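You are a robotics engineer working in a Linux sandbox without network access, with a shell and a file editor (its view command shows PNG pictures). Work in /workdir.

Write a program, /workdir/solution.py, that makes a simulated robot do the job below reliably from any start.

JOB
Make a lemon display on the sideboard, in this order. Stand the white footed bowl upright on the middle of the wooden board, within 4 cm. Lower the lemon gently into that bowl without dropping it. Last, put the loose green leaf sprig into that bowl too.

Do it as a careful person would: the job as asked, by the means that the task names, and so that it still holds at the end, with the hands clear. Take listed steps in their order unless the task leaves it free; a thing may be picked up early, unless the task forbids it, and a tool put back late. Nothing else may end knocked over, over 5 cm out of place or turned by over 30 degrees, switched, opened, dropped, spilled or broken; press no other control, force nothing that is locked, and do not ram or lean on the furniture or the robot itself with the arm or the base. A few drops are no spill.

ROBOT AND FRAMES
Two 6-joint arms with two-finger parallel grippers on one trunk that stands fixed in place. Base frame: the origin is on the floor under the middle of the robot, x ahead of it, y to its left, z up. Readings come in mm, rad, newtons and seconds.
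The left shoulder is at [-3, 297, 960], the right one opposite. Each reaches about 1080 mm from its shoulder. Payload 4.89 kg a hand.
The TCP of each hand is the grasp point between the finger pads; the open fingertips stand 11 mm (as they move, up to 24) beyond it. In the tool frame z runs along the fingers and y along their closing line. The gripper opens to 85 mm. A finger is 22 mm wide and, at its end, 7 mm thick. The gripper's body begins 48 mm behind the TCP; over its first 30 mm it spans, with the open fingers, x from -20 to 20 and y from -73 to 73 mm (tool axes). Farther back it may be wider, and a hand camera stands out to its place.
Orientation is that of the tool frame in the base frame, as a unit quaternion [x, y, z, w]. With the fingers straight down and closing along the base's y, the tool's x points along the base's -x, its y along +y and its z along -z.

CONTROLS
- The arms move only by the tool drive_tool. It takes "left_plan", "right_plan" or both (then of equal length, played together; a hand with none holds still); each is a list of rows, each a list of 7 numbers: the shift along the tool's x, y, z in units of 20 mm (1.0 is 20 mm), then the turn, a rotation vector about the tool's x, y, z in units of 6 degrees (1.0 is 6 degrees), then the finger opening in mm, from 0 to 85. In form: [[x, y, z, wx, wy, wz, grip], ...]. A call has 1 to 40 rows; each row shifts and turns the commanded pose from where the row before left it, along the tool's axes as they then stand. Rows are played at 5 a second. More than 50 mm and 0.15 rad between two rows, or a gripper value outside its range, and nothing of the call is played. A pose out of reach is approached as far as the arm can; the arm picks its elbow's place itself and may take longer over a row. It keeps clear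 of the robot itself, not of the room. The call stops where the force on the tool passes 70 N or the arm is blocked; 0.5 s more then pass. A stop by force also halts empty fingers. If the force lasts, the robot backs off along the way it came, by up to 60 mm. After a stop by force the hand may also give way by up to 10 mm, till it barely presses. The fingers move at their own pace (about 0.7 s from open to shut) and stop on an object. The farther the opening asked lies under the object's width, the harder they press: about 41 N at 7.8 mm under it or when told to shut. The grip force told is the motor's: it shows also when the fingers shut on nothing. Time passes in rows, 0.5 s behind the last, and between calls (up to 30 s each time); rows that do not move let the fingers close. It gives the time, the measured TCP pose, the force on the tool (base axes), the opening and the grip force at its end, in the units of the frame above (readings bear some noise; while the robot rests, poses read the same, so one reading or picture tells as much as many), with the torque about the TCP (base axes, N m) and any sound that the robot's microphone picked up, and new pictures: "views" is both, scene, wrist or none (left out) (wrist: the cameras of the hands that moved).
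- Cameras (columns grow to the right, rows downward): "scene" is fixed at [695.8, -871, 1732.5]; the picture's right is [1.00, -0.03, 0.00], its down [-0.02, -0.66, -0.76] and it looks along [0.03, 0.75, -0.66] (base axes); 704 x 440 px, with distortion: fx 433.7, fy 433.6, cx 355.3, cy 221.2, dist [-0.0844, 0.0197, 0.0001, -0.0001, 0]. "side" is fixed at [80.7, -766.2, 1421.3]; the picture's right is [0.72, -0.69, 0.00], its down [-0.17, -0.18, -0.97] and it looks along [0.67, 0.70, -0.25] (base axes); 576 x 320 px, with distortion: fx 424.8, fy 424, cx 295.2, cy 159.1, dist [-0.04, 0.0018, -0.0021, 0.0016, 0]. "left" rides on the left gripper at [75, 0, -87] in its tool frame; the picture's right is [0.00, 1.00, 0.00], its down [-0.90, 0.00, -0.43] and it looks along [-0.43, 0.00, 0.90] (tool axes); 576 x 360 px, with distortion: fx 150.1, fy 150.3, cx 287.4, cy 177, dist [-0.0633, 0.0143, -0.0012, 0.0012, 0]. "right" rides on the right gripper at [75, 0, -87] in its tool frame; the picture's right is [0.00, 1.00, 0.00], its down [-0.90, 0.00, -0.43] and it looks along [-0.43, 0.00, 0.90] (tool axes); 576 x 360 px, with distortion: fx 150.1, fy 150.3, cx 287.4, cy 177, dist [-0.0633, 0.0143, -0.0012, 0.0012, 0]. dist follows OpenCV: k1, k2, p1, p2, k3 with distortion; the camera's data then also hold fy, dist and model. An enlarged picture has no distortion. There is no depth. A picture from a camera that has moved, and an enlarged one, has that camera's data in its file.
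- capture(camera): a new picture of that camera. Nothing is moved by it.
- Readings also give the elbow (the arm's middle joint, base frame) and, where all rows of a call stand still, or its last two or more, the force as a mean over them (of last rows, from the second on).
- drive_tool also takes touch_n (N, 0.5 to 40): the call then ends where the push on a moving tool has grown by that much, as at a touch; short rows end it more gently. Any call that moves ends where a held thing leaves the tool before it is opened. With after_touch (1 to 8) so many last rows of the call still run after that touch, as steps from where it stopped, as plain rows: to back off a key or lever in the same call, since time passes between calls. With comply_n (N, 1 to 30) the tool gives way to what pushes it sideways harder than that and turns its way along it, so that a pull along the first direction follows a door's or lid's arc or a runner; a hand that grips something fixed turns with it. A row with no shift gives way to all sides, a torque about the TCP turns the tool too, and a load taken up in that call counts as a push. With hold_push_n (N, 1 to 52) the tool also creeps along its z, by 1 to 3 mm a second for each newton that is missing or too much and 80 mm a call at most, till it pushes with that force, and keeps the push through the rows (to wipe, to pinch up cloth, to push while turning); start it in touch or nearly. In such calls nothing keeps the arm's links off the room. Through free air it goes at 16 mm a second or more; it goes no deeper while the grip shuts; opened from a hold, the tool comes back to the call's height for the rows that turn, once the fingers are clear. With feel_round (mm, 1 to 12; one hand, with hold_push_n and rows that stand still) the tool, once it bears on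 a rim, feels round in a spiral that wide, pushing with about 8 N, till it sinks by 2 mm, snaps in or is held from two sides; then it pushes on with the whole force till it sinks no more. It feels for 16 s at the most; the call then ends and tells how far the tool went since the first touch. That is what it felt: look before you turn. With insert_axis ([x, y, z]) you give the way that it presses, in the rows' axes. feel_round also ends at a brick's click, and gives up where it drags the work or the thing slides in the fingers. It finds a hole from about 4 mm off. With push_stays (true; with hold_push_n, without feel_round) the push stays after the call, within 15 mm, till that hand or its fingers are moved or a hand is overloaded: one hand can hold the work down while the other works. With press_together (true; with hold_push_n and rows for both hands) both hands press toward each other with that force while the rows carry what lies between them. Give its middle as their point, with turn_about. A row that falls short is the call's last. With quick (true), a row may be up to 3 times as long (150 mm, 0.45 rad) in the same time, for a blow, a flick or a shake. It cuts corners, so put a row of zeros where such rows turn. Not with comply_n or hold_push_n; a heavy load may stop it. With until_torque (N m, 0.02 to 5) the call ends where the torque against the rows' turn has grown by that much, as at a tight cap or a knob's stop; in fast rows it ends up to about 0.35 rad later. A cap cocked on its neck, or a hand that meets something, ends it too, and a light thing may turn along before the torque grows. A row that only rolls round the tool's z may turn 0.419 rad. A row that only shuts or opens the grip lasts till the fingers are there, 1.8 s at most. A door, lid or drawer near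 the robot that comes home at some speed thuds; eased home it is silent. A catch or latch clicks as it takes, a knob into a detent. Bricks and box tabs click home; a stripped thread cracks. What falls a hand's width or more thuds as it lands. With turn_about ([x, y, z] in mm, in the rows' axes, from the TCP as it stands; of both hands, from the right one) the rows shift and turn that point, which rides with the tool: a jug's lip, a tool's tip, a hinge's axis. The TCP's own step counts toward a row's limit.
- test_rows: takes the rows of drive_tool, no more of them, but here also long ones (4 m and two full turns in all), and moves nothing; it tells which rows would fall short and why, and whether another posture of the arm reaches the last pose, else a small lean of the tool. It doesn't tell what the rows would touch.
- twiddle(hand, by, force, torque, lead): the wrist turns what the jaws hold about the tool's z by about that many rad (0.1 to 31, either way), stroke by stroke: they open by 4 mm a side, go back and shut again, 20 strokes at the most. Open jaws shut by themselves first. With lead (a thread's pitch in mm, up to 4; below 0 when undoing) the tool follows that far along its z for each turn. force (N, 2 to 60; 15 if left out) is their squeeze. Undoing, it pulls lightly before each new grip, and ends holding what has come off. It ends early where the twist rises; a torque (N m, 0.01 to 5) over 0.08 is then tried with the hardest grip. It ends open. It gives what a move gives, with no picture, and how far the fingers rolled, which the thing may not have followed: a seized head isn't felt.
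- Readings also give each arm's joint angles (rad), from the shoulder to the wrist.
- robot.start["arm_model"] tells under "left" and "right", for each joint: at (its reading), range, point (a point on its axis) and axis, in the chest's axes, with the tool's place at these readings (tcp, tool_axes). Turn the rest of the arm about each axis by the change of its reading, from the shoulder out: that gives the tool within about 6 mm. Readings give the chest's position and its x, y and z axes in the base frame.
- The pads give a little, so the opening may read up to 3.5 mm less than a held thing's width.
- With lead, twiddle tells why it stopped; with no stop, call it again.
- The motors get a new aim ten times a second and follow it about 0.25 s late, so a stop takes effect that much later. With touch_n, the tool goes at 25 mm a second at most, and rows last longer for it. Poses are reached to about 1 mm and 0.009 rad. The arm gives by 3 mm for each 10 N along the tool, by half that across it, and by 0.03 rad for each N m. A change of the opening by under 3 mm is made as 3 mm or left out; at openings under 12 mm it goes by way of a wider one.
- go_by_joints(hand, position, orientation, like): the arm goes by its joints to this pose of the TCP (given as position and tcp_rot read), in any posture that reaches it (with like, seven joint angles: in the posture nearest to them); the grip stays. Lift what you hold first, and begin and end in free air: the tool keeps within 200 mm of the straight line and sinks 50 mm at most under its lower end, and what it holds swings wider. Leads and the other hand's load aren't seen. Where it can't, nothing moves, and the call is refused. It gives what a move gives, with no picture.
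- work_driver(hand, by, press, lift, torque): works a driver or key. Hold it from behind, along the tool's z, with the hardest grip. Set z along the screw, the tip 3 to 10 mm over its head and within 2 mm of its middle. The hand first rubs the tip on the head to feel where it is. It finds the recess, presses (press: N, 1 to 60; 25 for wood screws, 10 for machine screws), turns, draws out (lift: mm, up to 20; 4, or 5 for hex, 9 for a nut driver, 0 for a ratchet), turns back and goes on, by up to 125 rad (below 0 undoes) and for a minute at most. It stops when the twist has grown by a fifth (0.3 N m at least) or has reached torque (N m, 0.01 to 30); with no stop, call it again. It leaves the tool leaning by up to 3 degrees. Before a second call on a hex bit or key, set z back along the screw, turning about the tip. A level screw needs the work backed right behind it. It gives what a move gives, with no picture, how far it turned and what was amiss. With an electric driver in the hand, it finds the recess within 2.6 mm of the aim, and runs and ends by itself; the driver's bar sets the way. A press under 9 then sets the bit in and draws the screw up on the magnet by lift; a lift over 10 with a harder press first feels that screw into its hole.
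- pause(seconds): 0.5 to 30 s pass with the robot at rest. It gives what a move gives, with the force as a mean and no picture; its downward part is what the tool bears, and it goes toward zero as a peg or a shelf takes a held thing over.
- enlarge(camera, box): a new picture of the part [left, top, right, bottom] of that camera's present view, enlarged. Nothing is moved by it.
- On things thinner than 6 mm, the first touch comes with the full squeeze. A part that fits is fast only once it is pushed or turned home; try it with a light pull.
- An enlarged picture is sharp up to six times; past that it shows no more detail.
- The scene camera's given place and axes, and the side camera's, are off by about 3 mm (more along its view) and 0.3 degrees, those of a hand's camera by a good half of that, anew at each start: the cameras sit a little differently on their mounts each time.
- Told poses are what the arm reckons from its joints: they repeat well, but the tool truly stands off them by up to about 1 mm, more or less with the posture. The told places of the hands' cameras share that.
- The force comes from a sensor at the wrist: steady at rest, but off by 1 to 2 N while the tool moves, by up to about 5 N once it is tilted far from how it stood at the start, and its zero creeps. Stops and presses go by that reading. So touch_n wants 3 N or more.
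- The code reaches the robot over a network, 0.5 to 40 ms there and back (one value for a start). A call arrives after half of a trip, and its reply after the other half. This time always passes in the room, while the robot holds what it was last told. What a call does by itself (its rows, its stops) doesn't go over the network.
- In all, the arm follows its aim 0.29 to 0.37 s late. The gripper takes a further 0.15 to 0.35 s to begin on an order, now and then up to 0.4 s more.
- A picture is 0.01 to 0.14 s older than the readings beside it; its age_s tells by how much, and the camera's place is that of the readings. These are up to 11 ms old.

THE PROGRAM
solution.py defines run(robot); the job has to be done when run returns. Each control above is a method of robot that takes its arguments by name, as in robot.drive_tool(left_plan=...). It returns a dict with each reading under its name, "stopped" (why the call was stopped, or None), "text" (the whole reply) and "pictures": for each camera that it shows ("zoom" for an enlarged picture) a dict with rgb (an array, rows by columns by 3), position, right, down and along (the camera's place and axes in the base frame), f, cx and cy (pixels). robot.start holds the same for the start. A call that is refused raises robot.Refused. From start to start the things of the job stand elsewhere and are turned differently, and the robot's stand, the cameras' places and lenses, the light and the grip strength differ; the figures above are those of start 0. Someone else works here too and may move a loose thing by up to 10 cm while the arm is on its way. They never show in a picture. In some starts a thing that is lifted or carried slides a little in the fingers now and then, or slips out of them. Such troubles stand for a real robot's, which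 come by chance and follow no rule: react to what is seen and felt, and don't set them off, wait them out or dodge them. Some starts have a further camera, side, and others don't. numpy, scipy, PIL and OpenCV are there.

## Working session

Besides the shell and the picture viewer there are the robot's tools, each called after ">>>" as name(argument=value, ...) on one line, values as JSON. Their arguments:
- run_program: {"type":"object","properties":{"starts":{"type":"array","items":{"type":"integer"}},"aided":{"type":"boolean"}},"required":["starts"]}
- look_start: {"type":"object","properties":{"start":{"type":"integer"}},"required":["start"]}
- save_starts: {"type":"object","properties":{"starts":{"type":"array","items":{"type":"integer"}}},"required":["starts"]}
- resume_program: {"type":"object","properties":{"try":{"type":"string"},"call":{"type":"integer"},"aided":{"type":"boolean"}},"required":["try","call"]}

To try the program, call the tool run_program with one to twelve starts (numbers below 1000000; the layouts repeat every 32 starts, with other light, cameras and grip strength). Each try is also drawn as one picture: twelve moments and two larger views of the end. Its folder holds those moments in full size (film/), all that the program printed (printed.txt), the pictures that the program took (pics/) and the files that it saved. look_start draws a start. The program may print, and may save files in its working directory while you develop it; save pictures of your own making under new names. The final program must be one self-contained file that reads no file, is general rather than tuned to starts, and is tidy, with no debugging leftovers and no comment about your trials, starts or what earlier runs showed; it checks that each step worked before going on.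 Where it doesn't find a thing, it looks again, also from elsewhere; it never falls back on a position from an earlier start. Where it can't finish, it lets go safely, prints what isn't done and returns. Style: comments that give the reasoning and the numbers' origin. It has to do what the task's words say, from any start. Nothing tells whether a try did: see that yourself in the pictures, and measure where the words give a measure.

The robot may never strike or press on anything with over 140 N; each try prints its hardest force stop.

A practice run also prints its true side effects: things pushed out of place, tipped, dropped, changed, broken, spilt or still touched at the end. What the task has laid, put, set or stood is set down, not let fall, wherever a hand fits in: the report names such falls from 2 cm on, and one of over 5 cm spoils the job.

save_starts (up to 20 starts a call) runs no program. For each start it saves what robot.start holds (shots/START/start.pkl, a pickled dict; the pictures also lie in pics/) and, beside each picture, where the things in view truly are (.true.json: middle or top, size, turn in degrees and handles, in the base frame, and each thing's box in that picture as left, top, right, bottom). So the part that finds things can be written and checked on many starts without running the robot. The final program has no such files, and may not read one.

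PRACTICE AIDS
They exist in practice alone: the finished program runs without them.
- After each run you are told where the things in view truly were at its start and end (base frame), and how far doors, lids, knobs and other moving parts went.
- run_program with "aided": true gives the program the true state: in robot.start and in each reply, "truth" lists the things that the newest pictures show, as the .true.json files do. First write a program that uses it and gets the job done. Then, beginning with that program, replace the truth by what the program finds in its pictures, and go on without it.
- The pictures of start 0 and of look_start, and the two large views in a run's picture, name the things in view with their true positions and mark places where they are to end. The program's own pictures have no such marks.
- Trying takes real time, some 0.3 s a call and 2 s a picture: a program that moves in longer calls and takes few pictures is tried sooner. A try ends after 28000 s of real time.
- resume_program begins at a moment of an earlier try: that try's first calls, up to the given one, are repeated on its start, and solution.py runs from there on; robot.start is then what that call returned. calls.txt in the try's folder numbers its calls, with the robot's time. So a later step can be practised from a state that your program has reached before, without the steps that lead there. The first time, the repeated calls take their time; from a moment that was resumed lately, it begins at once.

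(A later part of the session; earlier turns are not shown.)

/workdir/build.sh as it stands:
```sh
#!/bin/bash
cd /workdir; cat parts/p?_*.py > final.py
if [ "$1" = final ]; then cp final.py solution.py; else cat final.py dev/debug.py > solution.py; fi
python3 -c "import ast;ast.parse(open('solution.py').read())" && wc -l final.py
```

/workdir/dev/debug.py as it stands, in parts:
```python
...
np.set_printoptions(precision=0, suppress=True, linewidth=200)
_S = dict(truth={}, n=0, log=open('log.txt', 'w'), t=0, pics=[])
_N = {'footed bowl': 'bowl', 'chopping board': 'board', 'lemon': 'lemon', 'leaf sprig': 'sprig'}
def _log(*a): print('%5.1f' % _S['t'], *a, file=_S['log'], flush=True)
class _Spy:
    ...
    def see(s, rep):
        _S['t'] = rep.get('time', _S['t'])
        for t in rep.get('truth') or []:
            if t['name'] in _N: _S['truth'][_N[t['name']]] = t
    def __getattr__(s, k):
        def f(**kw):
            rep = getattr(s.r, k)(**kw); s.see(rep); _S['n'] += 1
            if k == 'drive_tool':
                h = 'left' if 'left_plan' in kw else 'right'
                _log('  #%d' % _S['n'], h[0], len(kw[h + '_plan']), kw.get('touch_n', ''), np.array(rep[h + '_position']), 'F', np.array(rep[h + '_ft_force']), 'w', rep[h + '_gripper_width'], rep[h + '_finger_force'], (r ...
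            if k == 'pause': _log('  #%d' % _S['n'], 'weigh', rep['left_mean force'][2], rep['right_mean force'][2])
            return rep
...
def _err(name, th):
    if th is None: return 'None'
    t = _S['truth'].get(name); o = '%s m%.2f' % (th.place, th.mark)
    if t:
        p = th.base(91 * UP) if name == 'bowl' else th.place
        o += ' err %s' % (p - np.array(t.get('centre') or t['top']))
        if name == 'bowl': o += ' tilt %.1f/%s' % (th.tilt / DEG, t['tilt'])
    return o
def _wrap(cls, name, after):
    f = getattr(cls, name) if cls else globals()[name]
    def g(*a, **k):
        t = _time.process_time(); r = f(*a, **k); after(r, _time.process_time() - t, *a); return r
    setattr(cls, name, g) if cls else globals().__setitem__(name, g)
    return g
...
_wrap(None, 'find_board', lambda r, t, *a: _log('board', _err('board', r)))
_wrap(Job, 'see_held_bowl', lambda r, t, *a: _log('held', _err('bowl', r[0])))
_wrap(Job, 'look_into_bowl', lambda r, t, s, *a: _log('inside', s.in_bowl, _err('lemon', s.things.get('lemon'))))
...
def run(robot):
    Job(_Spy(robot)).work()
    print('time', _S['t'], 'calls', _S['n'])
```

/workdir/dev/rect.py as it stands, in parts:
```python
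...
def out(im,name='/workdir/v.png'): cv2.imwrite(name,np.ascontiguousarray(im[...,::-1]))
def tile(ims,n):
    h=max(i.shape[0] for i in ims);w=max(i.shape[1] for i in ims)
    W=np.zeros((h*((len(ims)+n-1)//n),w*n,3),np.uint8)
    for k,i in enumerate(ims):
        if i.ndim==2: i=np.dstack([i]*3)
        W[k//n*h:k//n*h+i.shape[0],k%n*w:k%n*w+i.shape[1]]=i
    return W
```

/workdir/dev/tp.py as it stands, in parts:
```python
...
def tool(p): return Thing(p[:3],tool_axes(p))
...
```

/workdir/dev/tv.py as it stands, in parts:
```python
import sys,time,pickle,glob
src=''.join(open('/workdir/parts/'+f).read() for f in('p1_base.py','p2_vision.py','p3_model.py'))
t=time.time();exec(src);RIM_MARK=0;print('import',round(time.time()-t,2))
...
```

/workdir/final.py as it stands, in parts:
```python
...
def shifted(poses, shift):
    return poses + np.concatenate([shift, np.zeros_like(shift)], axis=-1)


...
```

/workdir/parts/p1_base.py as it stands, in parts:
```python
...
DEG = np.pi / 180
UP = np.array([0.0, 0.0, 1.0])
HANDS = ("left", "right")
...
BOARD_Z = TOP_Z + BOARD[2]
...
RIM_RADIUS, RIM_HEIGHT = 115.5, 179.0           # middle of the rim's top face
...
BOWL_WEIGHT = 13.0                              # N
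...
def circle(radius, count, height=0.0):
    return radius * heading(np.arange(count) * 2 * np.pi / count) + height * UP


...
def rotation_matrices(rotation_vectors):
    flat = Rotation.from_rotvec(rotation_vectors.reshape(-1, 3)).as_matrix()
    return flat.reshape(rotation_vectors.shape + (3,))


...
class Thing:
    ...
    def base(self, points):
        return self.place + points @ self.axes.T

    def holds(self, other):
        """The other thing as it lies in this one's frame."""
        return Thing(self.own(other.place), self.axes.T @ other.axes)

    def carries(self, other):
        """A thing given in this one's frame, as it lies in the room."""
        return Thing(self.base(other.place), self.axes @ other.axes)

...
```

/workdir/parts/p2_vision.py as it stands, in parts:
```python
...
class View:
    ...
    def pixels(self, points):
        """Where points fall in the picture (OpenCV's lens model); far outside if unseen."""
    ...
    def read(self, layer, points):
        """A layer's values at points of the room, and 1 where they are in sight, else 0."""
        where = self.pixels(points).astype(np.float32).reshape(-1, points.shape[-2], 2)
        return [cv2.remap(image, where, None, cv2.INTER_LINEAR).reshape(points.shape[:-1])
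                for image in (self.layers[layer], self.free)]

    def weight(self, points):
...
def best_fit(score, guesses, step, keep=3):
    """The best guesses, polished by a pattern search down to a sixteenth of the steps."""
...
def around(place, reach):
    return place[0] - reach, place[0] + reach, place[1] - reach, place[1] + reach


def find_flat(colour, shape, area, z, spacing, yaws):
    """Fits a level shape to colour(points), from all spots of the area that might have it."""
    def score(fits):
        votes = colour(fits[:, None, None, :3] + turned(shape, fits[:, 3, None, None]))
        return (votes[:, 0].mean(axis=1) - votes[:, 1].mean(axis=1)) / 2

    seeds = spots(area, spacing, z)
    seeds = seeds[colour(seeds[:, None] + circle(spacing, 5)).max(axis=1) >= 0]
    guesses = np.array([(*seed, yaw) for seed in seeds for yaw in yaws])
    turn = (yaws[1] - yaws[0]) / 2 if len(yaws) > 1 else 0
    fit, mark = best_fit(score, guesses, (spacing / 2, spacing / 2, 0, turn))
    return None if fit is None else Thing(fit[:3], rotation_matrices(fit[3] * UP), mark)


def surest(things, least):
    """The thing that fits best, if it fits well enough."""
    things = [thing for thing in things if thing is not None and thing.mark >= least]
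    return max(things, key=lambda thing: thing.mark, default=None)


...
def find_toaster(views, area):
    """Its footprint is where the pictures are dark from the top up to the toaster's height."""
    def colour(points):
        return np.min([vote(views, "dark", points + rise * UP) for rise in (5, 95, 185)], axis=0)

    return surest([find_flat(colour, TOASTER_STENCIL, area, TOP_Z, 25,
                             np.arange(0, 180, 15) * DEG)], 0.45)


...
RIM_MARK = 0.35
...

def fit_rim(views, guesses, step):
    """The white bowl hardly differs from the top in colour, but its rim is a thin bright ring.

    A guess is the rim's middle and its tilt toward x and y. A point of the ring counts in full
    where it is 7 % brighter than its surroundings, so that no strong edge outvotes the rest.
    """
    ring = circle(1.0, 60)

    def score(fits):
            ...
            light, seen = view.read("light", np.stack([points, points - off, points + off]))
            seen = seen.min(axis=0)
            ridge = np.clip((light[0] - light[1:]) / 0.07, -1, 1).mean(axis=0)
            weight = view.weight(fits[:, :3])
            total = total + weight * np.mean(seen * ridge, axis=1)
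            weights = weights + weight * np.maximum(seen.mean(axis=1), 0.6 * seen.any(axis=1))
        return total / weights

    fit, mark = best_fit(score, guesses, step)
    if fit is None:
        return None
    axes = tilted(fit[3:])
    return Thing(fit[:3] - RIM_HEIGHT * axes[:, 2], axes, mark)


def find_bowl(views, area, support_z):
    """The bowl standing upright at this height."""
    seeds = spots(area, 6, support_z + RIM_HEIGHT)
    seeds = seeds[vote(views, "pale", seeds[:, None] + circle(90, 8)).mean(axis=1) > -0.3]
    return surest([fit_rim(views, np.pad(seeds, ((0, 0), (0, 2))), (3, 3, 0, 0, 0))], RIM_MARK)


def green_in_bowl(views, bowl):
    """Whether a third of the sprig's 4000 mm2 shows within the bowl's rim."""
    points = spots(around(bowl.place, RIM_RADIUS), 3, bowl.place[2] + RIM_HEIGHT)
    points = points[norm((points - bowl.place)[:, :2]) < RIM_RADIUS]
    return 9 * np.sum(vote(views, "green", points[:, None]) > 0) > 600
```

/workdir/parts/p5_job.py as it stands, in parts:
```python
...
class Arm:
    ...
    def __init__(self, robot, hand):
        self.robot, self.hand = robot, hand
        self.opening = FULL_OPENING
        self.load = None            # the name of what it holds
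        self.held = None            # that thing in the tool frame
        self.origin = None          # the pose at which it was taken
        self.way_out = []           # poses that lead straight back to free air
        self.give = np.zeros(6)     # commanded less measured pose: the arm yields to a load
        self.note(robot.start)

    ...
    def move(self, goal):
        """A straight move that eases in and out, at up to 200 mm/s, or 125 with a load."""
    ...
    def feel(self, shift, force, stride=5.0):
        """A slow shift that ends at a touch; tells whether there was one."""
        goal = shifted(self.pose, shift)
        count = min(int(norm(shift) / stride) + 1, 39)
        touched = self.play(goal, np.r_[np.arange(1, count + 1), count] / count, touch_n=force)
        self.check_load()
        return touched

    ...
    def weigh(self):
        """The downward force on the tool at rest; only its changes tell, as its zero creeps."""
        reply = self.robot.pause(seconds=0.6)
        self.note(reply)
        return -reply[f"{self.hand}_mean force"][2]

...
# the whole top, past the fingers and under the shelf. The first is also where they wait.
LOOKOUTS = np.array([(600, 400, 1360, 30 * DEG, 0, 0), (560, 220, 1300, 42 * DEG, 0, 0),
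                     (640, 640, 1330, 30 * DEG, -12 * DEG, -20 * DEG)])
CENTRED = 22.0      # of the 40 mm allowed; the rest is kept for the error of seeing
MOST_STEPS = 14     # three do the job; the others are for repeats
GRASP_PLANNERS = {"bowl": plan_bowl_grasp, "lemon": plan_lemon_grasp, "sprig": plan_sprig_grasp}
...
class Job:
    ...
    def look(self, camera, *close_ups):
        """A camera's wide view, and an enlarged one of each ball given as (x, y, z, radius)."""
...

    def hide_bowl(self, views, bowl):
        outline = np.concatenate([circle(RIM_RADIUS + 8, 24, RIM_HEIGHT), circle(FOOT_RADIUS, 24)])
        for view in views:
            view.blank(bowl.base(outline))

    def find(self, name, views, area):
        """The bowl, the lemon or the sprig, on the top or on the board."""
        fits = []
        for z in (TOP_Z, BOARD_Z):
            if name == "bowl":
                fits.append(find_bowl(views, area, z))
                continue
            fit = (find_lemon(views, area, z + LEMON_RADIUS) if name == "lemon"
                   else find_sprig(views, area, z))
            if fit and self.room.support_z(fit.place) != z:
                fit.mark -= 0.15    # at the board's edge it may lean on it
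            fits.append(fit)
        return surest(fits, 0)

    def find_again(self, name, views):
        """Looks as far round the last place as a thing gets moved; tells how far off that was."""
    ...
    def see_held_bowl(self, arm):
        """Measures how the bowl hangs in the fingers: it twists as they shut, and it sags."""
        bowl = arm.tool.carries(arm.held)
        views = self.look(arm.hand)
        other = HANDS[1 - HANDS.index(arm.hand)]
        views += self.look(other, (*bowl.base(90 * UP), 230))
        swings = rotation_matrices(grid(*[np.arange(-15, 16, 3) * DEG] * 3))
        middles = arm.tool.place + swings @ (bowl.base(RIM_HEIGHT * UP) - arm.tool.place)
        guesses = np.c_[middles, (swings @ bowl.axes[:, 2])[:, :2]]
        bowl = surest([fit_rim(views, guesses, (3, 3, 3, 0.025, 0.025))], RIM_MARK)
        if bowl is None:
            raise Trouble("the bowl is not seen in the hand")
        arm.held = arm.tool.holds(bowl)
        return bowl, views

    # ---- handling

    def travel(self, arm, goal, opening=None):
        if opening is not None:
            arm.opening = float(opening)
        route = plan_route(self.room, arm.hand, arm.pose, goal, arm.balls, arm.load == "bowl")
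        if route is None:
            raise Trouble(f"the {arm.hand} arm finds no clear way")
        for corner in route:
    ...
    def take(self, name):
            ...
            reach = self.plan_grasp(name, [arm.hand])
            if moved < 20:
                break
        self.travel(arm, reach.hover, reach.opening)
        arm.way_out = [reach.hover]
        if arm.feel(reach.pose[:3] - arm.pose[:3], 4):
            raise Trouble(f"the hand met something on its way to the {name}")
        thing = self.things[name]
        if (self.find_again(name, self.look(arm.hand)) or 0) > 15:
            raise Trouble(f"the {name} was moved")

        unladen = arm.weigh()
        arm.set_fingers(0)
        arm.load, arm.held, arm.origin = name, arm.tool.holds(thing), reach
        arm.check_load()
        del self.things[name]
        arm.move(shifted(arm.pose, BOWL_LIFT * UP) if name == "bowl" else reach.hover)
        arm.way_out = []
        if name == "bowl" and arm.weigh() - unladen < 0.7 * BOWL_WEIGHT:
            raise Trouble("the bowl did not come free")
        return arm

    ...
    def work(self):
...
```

View /workdir/v.png

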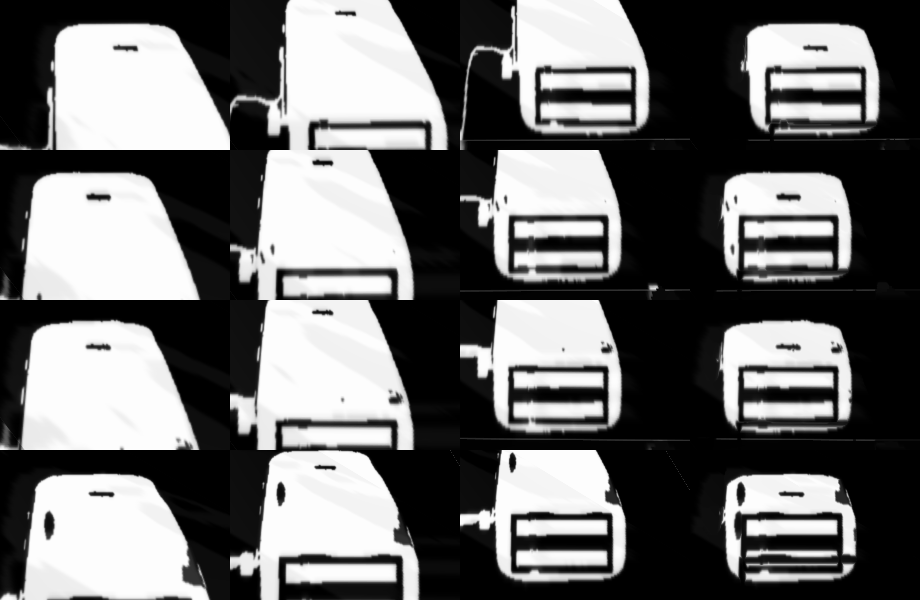

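```bash
cd /workdir/dev && cat > sh.py <<'E'
import sys,glob
from rect import *
d=sys.argv[1]; d=glob.glob('/workdir/runs/'+d+'*')[0] 
ims=[cv2.imread(glob.glob(f'{d}/pics/{int(n):03d}_*.png')[0])[...,::-1] for n in sys.argv[2:]]
out(tile(ims,2 if len(ims)<7 else 3))
E
python3 sh.py 011_start0 10 14 20 21
```

```text
(no output)
```

View /workdir/v.png

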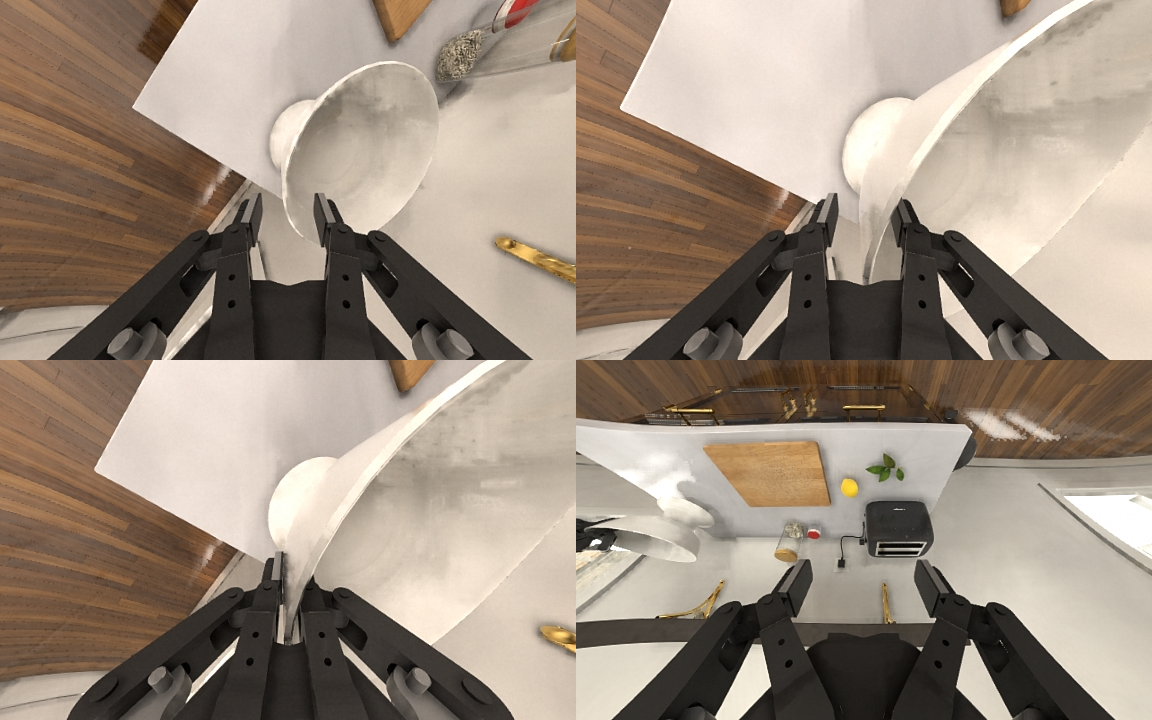

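```bash
cd /workdir/parts && python3 - <<'E'
s=open('p5_job.py').read()
s=s.replace('''LOOKOUTS = np.array([(600, 400, 1360, 30 * DEG, 0, 0), (560, 220, 1300, 42 * DEG, 0, 0),
                     (640, 640, 1330, 30 * DEG, -12 * DEG, -20 * DEG)])''','''LOOKOUTS = np.array([(600, 380, 1370, 30 * DEG, -18 * DEG, 0), (560, 200, 1300, 42 * DEG, 0, 0),
                     (640, 640, 1330, 30 * DEG, -12 * DEG, -20 * DEG)])''')
a=s.index("        bowl = arm.tool.carries(arm.held)\n        views = self.look(arm.hand)\n        other"); b=s.index("    # ---- handling")
s=s[:a]+'''        bowl = arm.tool.carries(arm.held)
        views = self.look_with_both(arm, (*bowl.base(90 * UP), 200))
        bowl = find_held_bowl(views, bowl, arm.tool.place) or bowl
        arm.held = arm.tool.holds(bowl)
        return bowl, views

'''+s[b:]
s=s.replace('''    def hide_bowl(self''','''    def look_with_both(self, arm, close_up):
        """The working hand sees its work from near by, the waiting one sees the whole of it."""
        return self.look(arm.hand) + self.look(HANDS[1 - HANDS.index(arm.hand)], close_up)

    def hide_bowl(self''')
s=s.replace('''            other = HANDS[1 - HANDS.index(arm.hand)]
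            views = self.look(arm.hand) + self.look(other, (*before + 150 * UP, 200))
''','''            views = self.look_with_both(arm, (*before + 150 * UP, 200))
''')
s=s.replace('''        if (self.find_again(name, self.look(arm.hand)) or 0) > 15:''','''        views = (self.look_with_both(arm, (*thing.base(RIM_HEIGHT * UP), 200)) if name == "bowl"
                 else self.look(arm.hand))
        if (self.find_again(name, views) or 0) > 15:''')
s=s.replace('''        unladen = arm.weigh()
''','''        arm.unladen = arm.weigh()
''').replace("arm.weigh() - unladen <","arm.weigh() - arm.unladen <")
s=s.replace('''        self.way_out = []           #''','''        self.unladen = 0.0          # the downward force just before that
        self.way_out = []           #''')
a=s.index("        laden = arm.weigh()\n        for _ in range(4):"); b=s.index("        bowl = arm.tool.carries(arm.held)\n        down_wall")
s=s[:a]+'''        if arm.weigh() - arm.unladen > 0.7 * BOWL_WEIGHT:
            arm.feel(-95 * UP, 5, stride=2.5)
        # After the touch the hand still bears most of it. The arm yields 0.3 mm for each newton.
        for _ in range(15):
            borne = arm.weigh() - arm.unladen
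            if borne < 2.5:
                break
            arm.move(shifted(arm.pose, -np.clip(0.3 * borne, 1.5, 4) * UP))
'''+s[b:]
s=s.replace('''            if name == "bowl":
                fits.append(find_bowl(views, area, z))
                continue
''','''            if z == BOARD_Z and "board" in self.things:
                area = overlap(area, around(self.things["board"].place, 320))
            if name == "bowl":
                fits.append(find_bowl(views, area, z))
                continue
''')
open('p5_job.py','w').write(s)
s=open('p2_vision.py').read()
s=s.replace("    seeds = seeds[colour(seeds[:, None] + circle(spacing, 5)).max(axis=1) >= 0]\n","    seeds = seeds[colour(seeds[:, None] + circle(0.5 * np.abs(shape[0]).max(), 8)).max(axis=1) > 0]\n")
s=s.replace('''def find_flat(''','''def overlap(area, other):
    return tuple(pick(a, b) for pick, a, b in zip((max, min, max, min), area, other))


def find_flat(''')
s=s.replace("def fit_rim(views, guesses, step):","def fit_rim(views, guesses, step, keep=3):").replace("    fit, mark = best_fit(score, guesses, step)\n    if fit is None:\n        return None\n    axes = tilted","    fit, mark = best_fit(score, guesses, step, keep)\n    if fit is None:\n        return None\n    axes = tilted")
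s=s.replace('''def green_in_bowl(''','''def find_held_bowl(views, bowl, grip):
    """The bowl as it hangs from the fingers: it swings about the grip, and slides a little."""
    random = np.random.default_rng(0)
    spread = random.uniform(0, 1, (6000, 1))
    swings = rotation_matrices(spread * random.normal(0, 8 * DEG, (6000, 3)))
    middles = grip + swings @ (bowl.base(RIM_HEIGHT * UP) - grip)
    middles += spread * random.normal(0, (4, 4, 6), middles.shape)
    guesses = np.c_[middles, (swings @ bowl.axes[:, 2])[:, :2]]
    return surest([fit_rim(views, guesses, (3, 3, 3, 0.025, 0.025), keep=8)], RIM_MARK)


def green_in_bowl(''')
open('p2_vision.py','w').write(s)
s=open('p2_vision.py').read()
s=s.replace('''        where = self.pixels(points).astype(np.float32).reshape(-1, points.shape[-2], 2)
        return [cv2.remap(image, where, None, cv2.INTER_LINEAR).reshape(points.shape[:-1])
                for image in (self.layers[layer], self.free)]
''','''        where = self.pixels(points).reshape(-1, 2)
        # remap wants its places laid out as a picture.
        laid_out = np.resize(where.astype(np.float32), (len(where) // 256 + 1, 256, 2))
        return [cv2.remap(image, laid_out, None, cv2.INTER_LINEAR).ravel()[:len(where)].reshape(
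            points.shape[:-1]) for image in (self.layers[layer], self.free)]
''')
open('p2_vision.py','w').write(s)
s=open('../dev/debug.py').read()
s=s.replace("_wrap(Job, 'see_held_bowl', lambda r, t, *a: _log('held', _err('bowl', r[0])))","_wrap(None, 'find_held_bowl', lambda r, t, v, b, g: _log('held', _err('bowl', r), '| guess', _err('bowl', b), 't%.1f' % t))")
s=s.replace("s.see(rep); _S['n'] += 1","s.see(rep); _S['n'] += 1; _S['all'].append((k, {a: b for a, b in rep.items() if a not in ('pictures', 'text')}))").replace("pics=[])","all=[])")
s=s.replace("    Job(_Spy(robot)).work()\n","    try: Job(_Spy(robot)).work()\n    finally: _pk.dump(_S['all'], open('all.pkl', 'wb'))\n")
s=s.replace("(rep['stopped'] or '')[:110]","(rep['stopped'] or '').replace('the force on the tool changed by as much as was asked', 'TOUCH').split(';')[0][:110]")
open('../dev/debug.py','w').write(s)
E
sed -i 's/^MOST_STEPS = 14 /MOST_STEPS = 8  /' p5_job.py; ../build.sh
```

```text
1311 final.py
```

>>> run_program(starts=[0], aided=true)

```text
start 0: the program ran to its end; ended at 196 s after 106 calls; force stops 0; side effects: none; picture: runs/012_start0/film.png
truly, at the start (base frame, mm): footed bowl middle [938.0, -369.0, 1005.0], turned -66.0 degrees; chopping board top [810.0, 83.0, 936.0], turned 90.0 degrees; lemon middle [837.0, 349.0, 943.0], turned 103.0 degrees; leaf sprig middle [772.0, 475.0, 921.0], turned -91.0 degrees
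truly, at the end (base frame, mm): footed bowl middle [815.0, 74.0, 1027.0], turned -62.0 degrees; chopping board top [810.0, 83.0, 936.0], turned 90.0 degrees; lemon middle [853.0, 58.0, 1060.0], turned 30.0 degrees; leaf sprig middle [786.0, 64.0, 1047.0], turned -114.0 degrees
truly, parts that move: right sideboard drawer slides from 0 (shut) to 330 (open) mm: 0 at the start, 0 to 0 on the way, 0 at the end; dial turns from 0 (shut) to 355 (open) degrees: 0 at the start, 0 to 0 on the way, 0 at the end; toaster browning dial turns from 0 (shut) to 250 (open) degrees: 100 at the start, 100 to 100 on the way, 100 at the end; toaster lever slides from 0 (shut) to 76 (open) mm: -0 at the start, -0 to -0 on the way, -0 at the end; left sideboard drawer slides from 0 (shut) to 330 (open) mm: 0 at the start, 0 to 0 on the way, 0 at the end; toaster cancel button slides from 0 (shut) to 2 (open) mm: -0 at the start, -0 to -0 on the way, -0 at the end
Done: the bowl stands 9 mm from the board's middle, with the lemon and the sprig in it.
time 195.5 calls 106
```

```bash
cd /workdir && grep -v "^ *[0-9.]*   #" runs/012_start0/log.txt | cut -c1-170; grep -c TOUCH runs/012_start0/log.txt; grep -B1 -A3 TOUCH runs/012_start0/log.txt | cut -c1-130
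```

```text
  6.7 find bowl [ 933. -370.  914.] m0.54 err [-5. -1.  0.] tilt 0.0/0 t3.3
  6.7 board [809.  82. 925.] m0.83 err [ -1.  -1. -11.]
  6.7 find sprig [773. 474. 923.] m0.66 err [ 1. -1.  2.] t1.0
  6.7 find lemon [836. 348. 944.] m0.60 err [-0. -1.  1.] t0.3
  6.7 room 650.0 {'toaster': ([994.0, 529.0], 0.53), 'jar': ([1095.0, 47.0], 0.67), 'timer': ([1097.0, 148.0], 0.67)}
  6.7 plan [ 863. -449. 1054.] [ 13.  14. -42.] open 44 cost 4 gap 57 t0.1
 16.7 find bowl [ 919. -303.  914.] m0.60 err [-2.  1.  0.] tilt 0.0/0 t0.0
 16.7 plan [ 857. -389. 1054.] [ 11.  15. -36.] open 44 cost 1 gap 55 t0.1
 18.8 find bowl [ 917. -304.  914.] m0.53 err [-4. -0.  0.] tilt 0.0/0 t0.1
 18.8 plan [ 855. -390. 1054.] [ 11.  15. -36.] open 44 cost 0 gap 57 t0.1
 23.8 find bowl [ 917. -307.  914.] m0.38 err [-4. -3.  0.] tilt 0.0/0 t0.2
 30.1 held [ 907. -291.  968.] m0.45 err [-8.  9.  4.] tilt 2.1/2 | guess [ 918. -304.  963.] m1.00 err [ 4. -3. -0.] tilt 1.1/2 t1.5
 30.1 board [809.  79. 925.] m0.87 err [ -1.  -4. -11.]
 30.1 plan [ 757.  -21. 1097.] [ 11.  15. -36.] open 0 cost 4 gap 131 t0.0
 39.8 held [809.  71. 962.] m0.55 err [-7.  2.  4.] tilt 1.3/2 | guess [809.  78. 962.] m1.00 err [-9.  9.  4.] tilt 2.0/2 t1.4
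 39.8 board [810.  80. 925.] m0.60 err [  0.  -3. -11.]
 39.8 plan [ 757.  -12. 1097.] [ 11.  15. -36.] open 0 cost 1 gap 132 t0.0
 42.8 held [810.  80. 962.] m0.56 err [-7.  3.  5.] tilt 1.5/2 | guess [810.  80. 962.] m1.00 err [-6.  3.  5.] tilt 1.3/2 t1.0
 42.8 board [810.  79. 925.] m0.60 err [ -0.  -4. -11.]
 65.8 find bowl [810.  73. 936.] m0.65 err [-5. -1.  0.] tilt 0.0/0 t3.4
 65.8 board [809.  82. 925.] m0.78 err [ -1.  -1. -11.]
 65.8 find sprig [772. 474. 923.] m0.57 err [ 0. -1.  2.] t1.7
 65.8 find lemon [837. 348. 944.] m0.71 err [-0. -1.  1.] t0.5
 65.8 room 652.0 {'toaster': ([989.0, 530.0], 0.46), 'jar': ([1097.0, 48.0], 0.7), 'timer': ([1097.0, 149.0], 0.74)}
 65.8 plan [837. 348. 944.] [ 0. -0. 13.] open 85 cost 4 gap 30 t0.5
 65.8 plan [837. 348. 944.] [ 0. -0. 13.] open 77 cost 9 gap 33 t0.5
 65.8 plan [837. 348. 944.] [ 0. -0. 13.] open 70 cost 16 gap 36 t0.3
 79.3 find lemon [838. 349. 944.] m0.79 err [0. 0. 1.] t0.1
 79.3 plan [838. 349. 944.] [ 0. -0. 33.] open 85 cost 1 gap 35 t0.6
 79.3 plan [838. 349. 944.] [ 0. -0. 33.] open 77 cost 5 gap 36 t0.5
 79.3 plan [838. 349. 944.] [ 0. -0. 33.] open 70 cost 12 gap 36 t0.3
 87.2 find lemon [837. 349. 944.] m0.83 err [0. 0. 1.] t0.1
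 92.5 plan [ 840.   60. 1061.] [ 19. -11. -35.] open 69 cost 13 gap 9 t0.3
101.3 find bowl [810.  75. 936.] m0.53 err [-5.  1.  0.] tilt 0.0/0 t0.2
117.7 plan [ 756.   79. 1232.] [  15.    9. -166.] open 85 cost 6 gap 73 t0.1
124.8 find bowl [811.  75. 936.] m0.82 err [-4.  1.  0.] tilt 0.0/0 t0.1
124.8 inside {'lemon'} [ 851.   58. 1061.] m0.66 err [-1.  0.  1.]
133.8 find bowl [810.  73. 936.] m0.73 err [-5. -1.  0.] tilt 0.0/0 t2.7
133.8 board [809.  81. 925.] m0.78 err [ -1.  -2. -11.]
133.8 find sprig [772. 475. 923.] m0.58 err [ 0. -0.  2.] t1.5
133.8 room 652.0 {'toaster': ([992.0, 534.0], 0.46), 'jar': ([1096.0, 48.0], 0.71), 'timer': ([1097.0, 149.0], 0.74)}
133.8 plan [777. 439. 940.] [ -0.   0. -84.] open 52 cost 6 gap 10 t0.1
133.8 plan [797. 528. 941.] [-0. -0. 24.] open 45 cost 16 gap 10 t0.0
145.3 find sprig [771. 475. 923.] m0.79 err [-1. -0.  2.] t0.3
145.3 plan [775. 439. 940.] [ -0.   0. -85.] open 52 cost 1 gap 10 t0.1
145.3 plan [797. 528. 941.] [-0. -0. 23.] open 45 cost 15 gap 10 t0.0
151.5 find sprig [771. 474. 923.] m0.77 err [-1. -0.  2.] t0.2
156.3 plan [ 774.   37. 1075.] [   7.  -19. -106.] open 48 cost 34 gap 7 t0.3
165.9 find bowl [811.  72. 936.] m0.64 err [-4. -2.  0.] tilt 0.0/0 t0.2
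182.4 plan [ 757.   76. 1232.] [  15.    9. -166.] open 85 cost 4 gap 72 t0.1
186.5 find bowl [811.  75. 936.] m0.79 err [-4.  1.  0.] tilt 0.0/0 t0.1
186.5 inside {'sprig', 'lemon'} [ 852.   58. 1061.] m0.69 err [-1.  0.  1.]
195.5 find bowl [810.  73. 936.] m0.75 err [-5. -1.  0.] tilt 0.0/0 t2.8
195.5 board [809.  82. 925.] m0.79 err [ -1.  -1. -11.]
195.5 room 650.0 {'toaster': ([992.0, 534.0], 0.46), 'jar': ([1095.0, 49.0], 0.7), 'timer': ([1096.0, 150.0], 0.75)}
3
 45.5   #31 weigh 1.81 -12.74
 48.2   #32 r 40 5 [ 757.  -12. 1077.] F [ -0.  -0. -10.] w 5.2 39.5 stopped in row 11 (right hand): TOUCH 
 49.3   #33 weigh 1.94 -10.56
 50.3   #34 r 2  [ 758.  -12. 1077.] F [-1. -0. -3.] w 5.2 39.4  
 51.4   #35 weigh 1.94 -2.53
--
107.8   #62 l 22 3 [ 841.   62. 1070.] F [-0.  0.  0.] w 54.9 36.3  
110.2   #63 l 25 3 [ 842.   62. 1063.] F [-0. -0.  2.] w 54.9 36.4 stopped in row 10 (left hand): TOUCH 
111.5   #64 l 1  [ 842.   62. 1063.] F [-0.  0.  1.] w 69.6 0.1  
113.5   #65 l 7 8 [ 834.   67. 1087.] F [-0. -0.  1.] w 69.6 0.1  
117.7   #66 l 18 8 [ 834.   68. 1170.] F [-1.  0.  1.] w 69.6 0.1  
--
172.3   #92 l 22 3 [ 774.   37. 1085.] F [-0. -0.  0.] w 33.9 41.2  
175.0   #93 l 25 3 [ 774.   36. 1075.] F [ 1. -1.  2.] w 33.9 41.2 stopped in row 11 (left hand): TOUCH 
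176.2   #94 l 1  [ 774.   36. 1075.] F [ 0. -0.  1.] w 48.3 0.1  
178.0   #95 l 6 8 [ 772.   45. 1098.] F [ 0. -1. -1.] w 48.3 0.0  
182.4   #96 l 19 8 [ 771.   45. 1187.] F [-0. -1. -0.] w 48.3 0.1  
```

View /workdir/runs/012_start0/film.png

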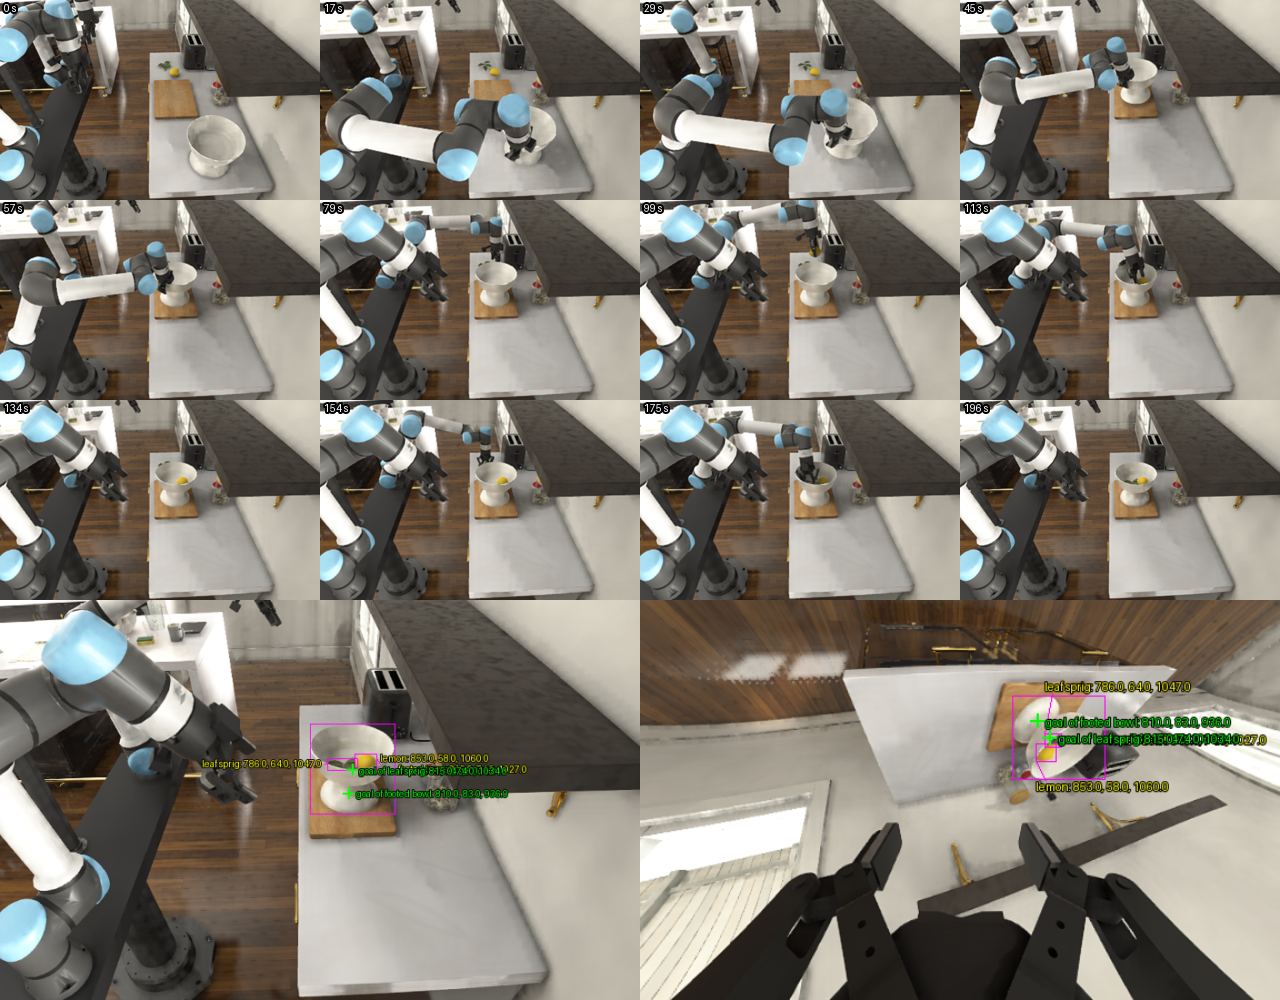

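```bash
cd /workdir && sed -i 's/np.arange(0, 180, 15) \* DEG)\], 0.45)\n\n\ndef find_lid/X/' parts/p2_vision.py && python3 - <<'E'
s=open('/workdir/parts/p2_vision.py').read()
s=s.replace("""TOP_Z, 25,
                             np.arange(0, 180, 15) * DEG)], 0.45)""","""TOP_Z, 25,
                             np.arange(0, 180, 15) * DEG)], 0.3)""")
open('/workdir/parts/p2_vision.py','w').write(s)
E
./build.sh; cat > dev/sm.py <<'E'
import sys,glob,re,collections
for d in sorted(sum((glob.glob(f'/workdir/runs/{a}*') for a in sys.argv[1:]),[]),key=lambda d:(d.split('/')[-1][:3],int(d.split('start')[1].split('_')[0]))):
    L=open(d+'/log.txt').read().split('\n'); mk=collections.defaultdict(list); er=collections.defaultdict(list); ev=[]; last=None; plans=[]
    for i,l in enumerate(L):
        m=re.match(r' *([\d.]+) (?:find )?(bowl|board|lemon|sprig|held) (\[.*?\]|None)(?: m([\d.]+))?(?: err \[(.*?)\])?',l)
        if m:
            if m[3]=='None': ev.append(f'{m[1]}:{m[2]}None'); continue
            mk[m[2]].append(float(m[4]))
            if m[5]: e=[float(x) for x in m[5].split()]; er[m[2]].append((e[0]**2+e[1]**2)**.5)
        if 'TROUBLE' in l: ev.append(l.strip())
        if ('stopped' in l and 'TOUCH' not in l) or 'sound' in l or 'short' in l: ev.append(re.sub(' +',' ',l)[:170])
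        m=re.search(r'cost (\S+) gap (\S+)',l)
        if m: plans.append(int(m[2]))
    print(d.split('/')[-1],' '.join(f'{k} {min(v):.2f}/{max(er[k] or [0]):.0f}' for k,v in mk.items()),'gap',min(plans or [0]))
    for e in ev[:7]: print('    ',e)
E
```

```text
1311 final.py
```

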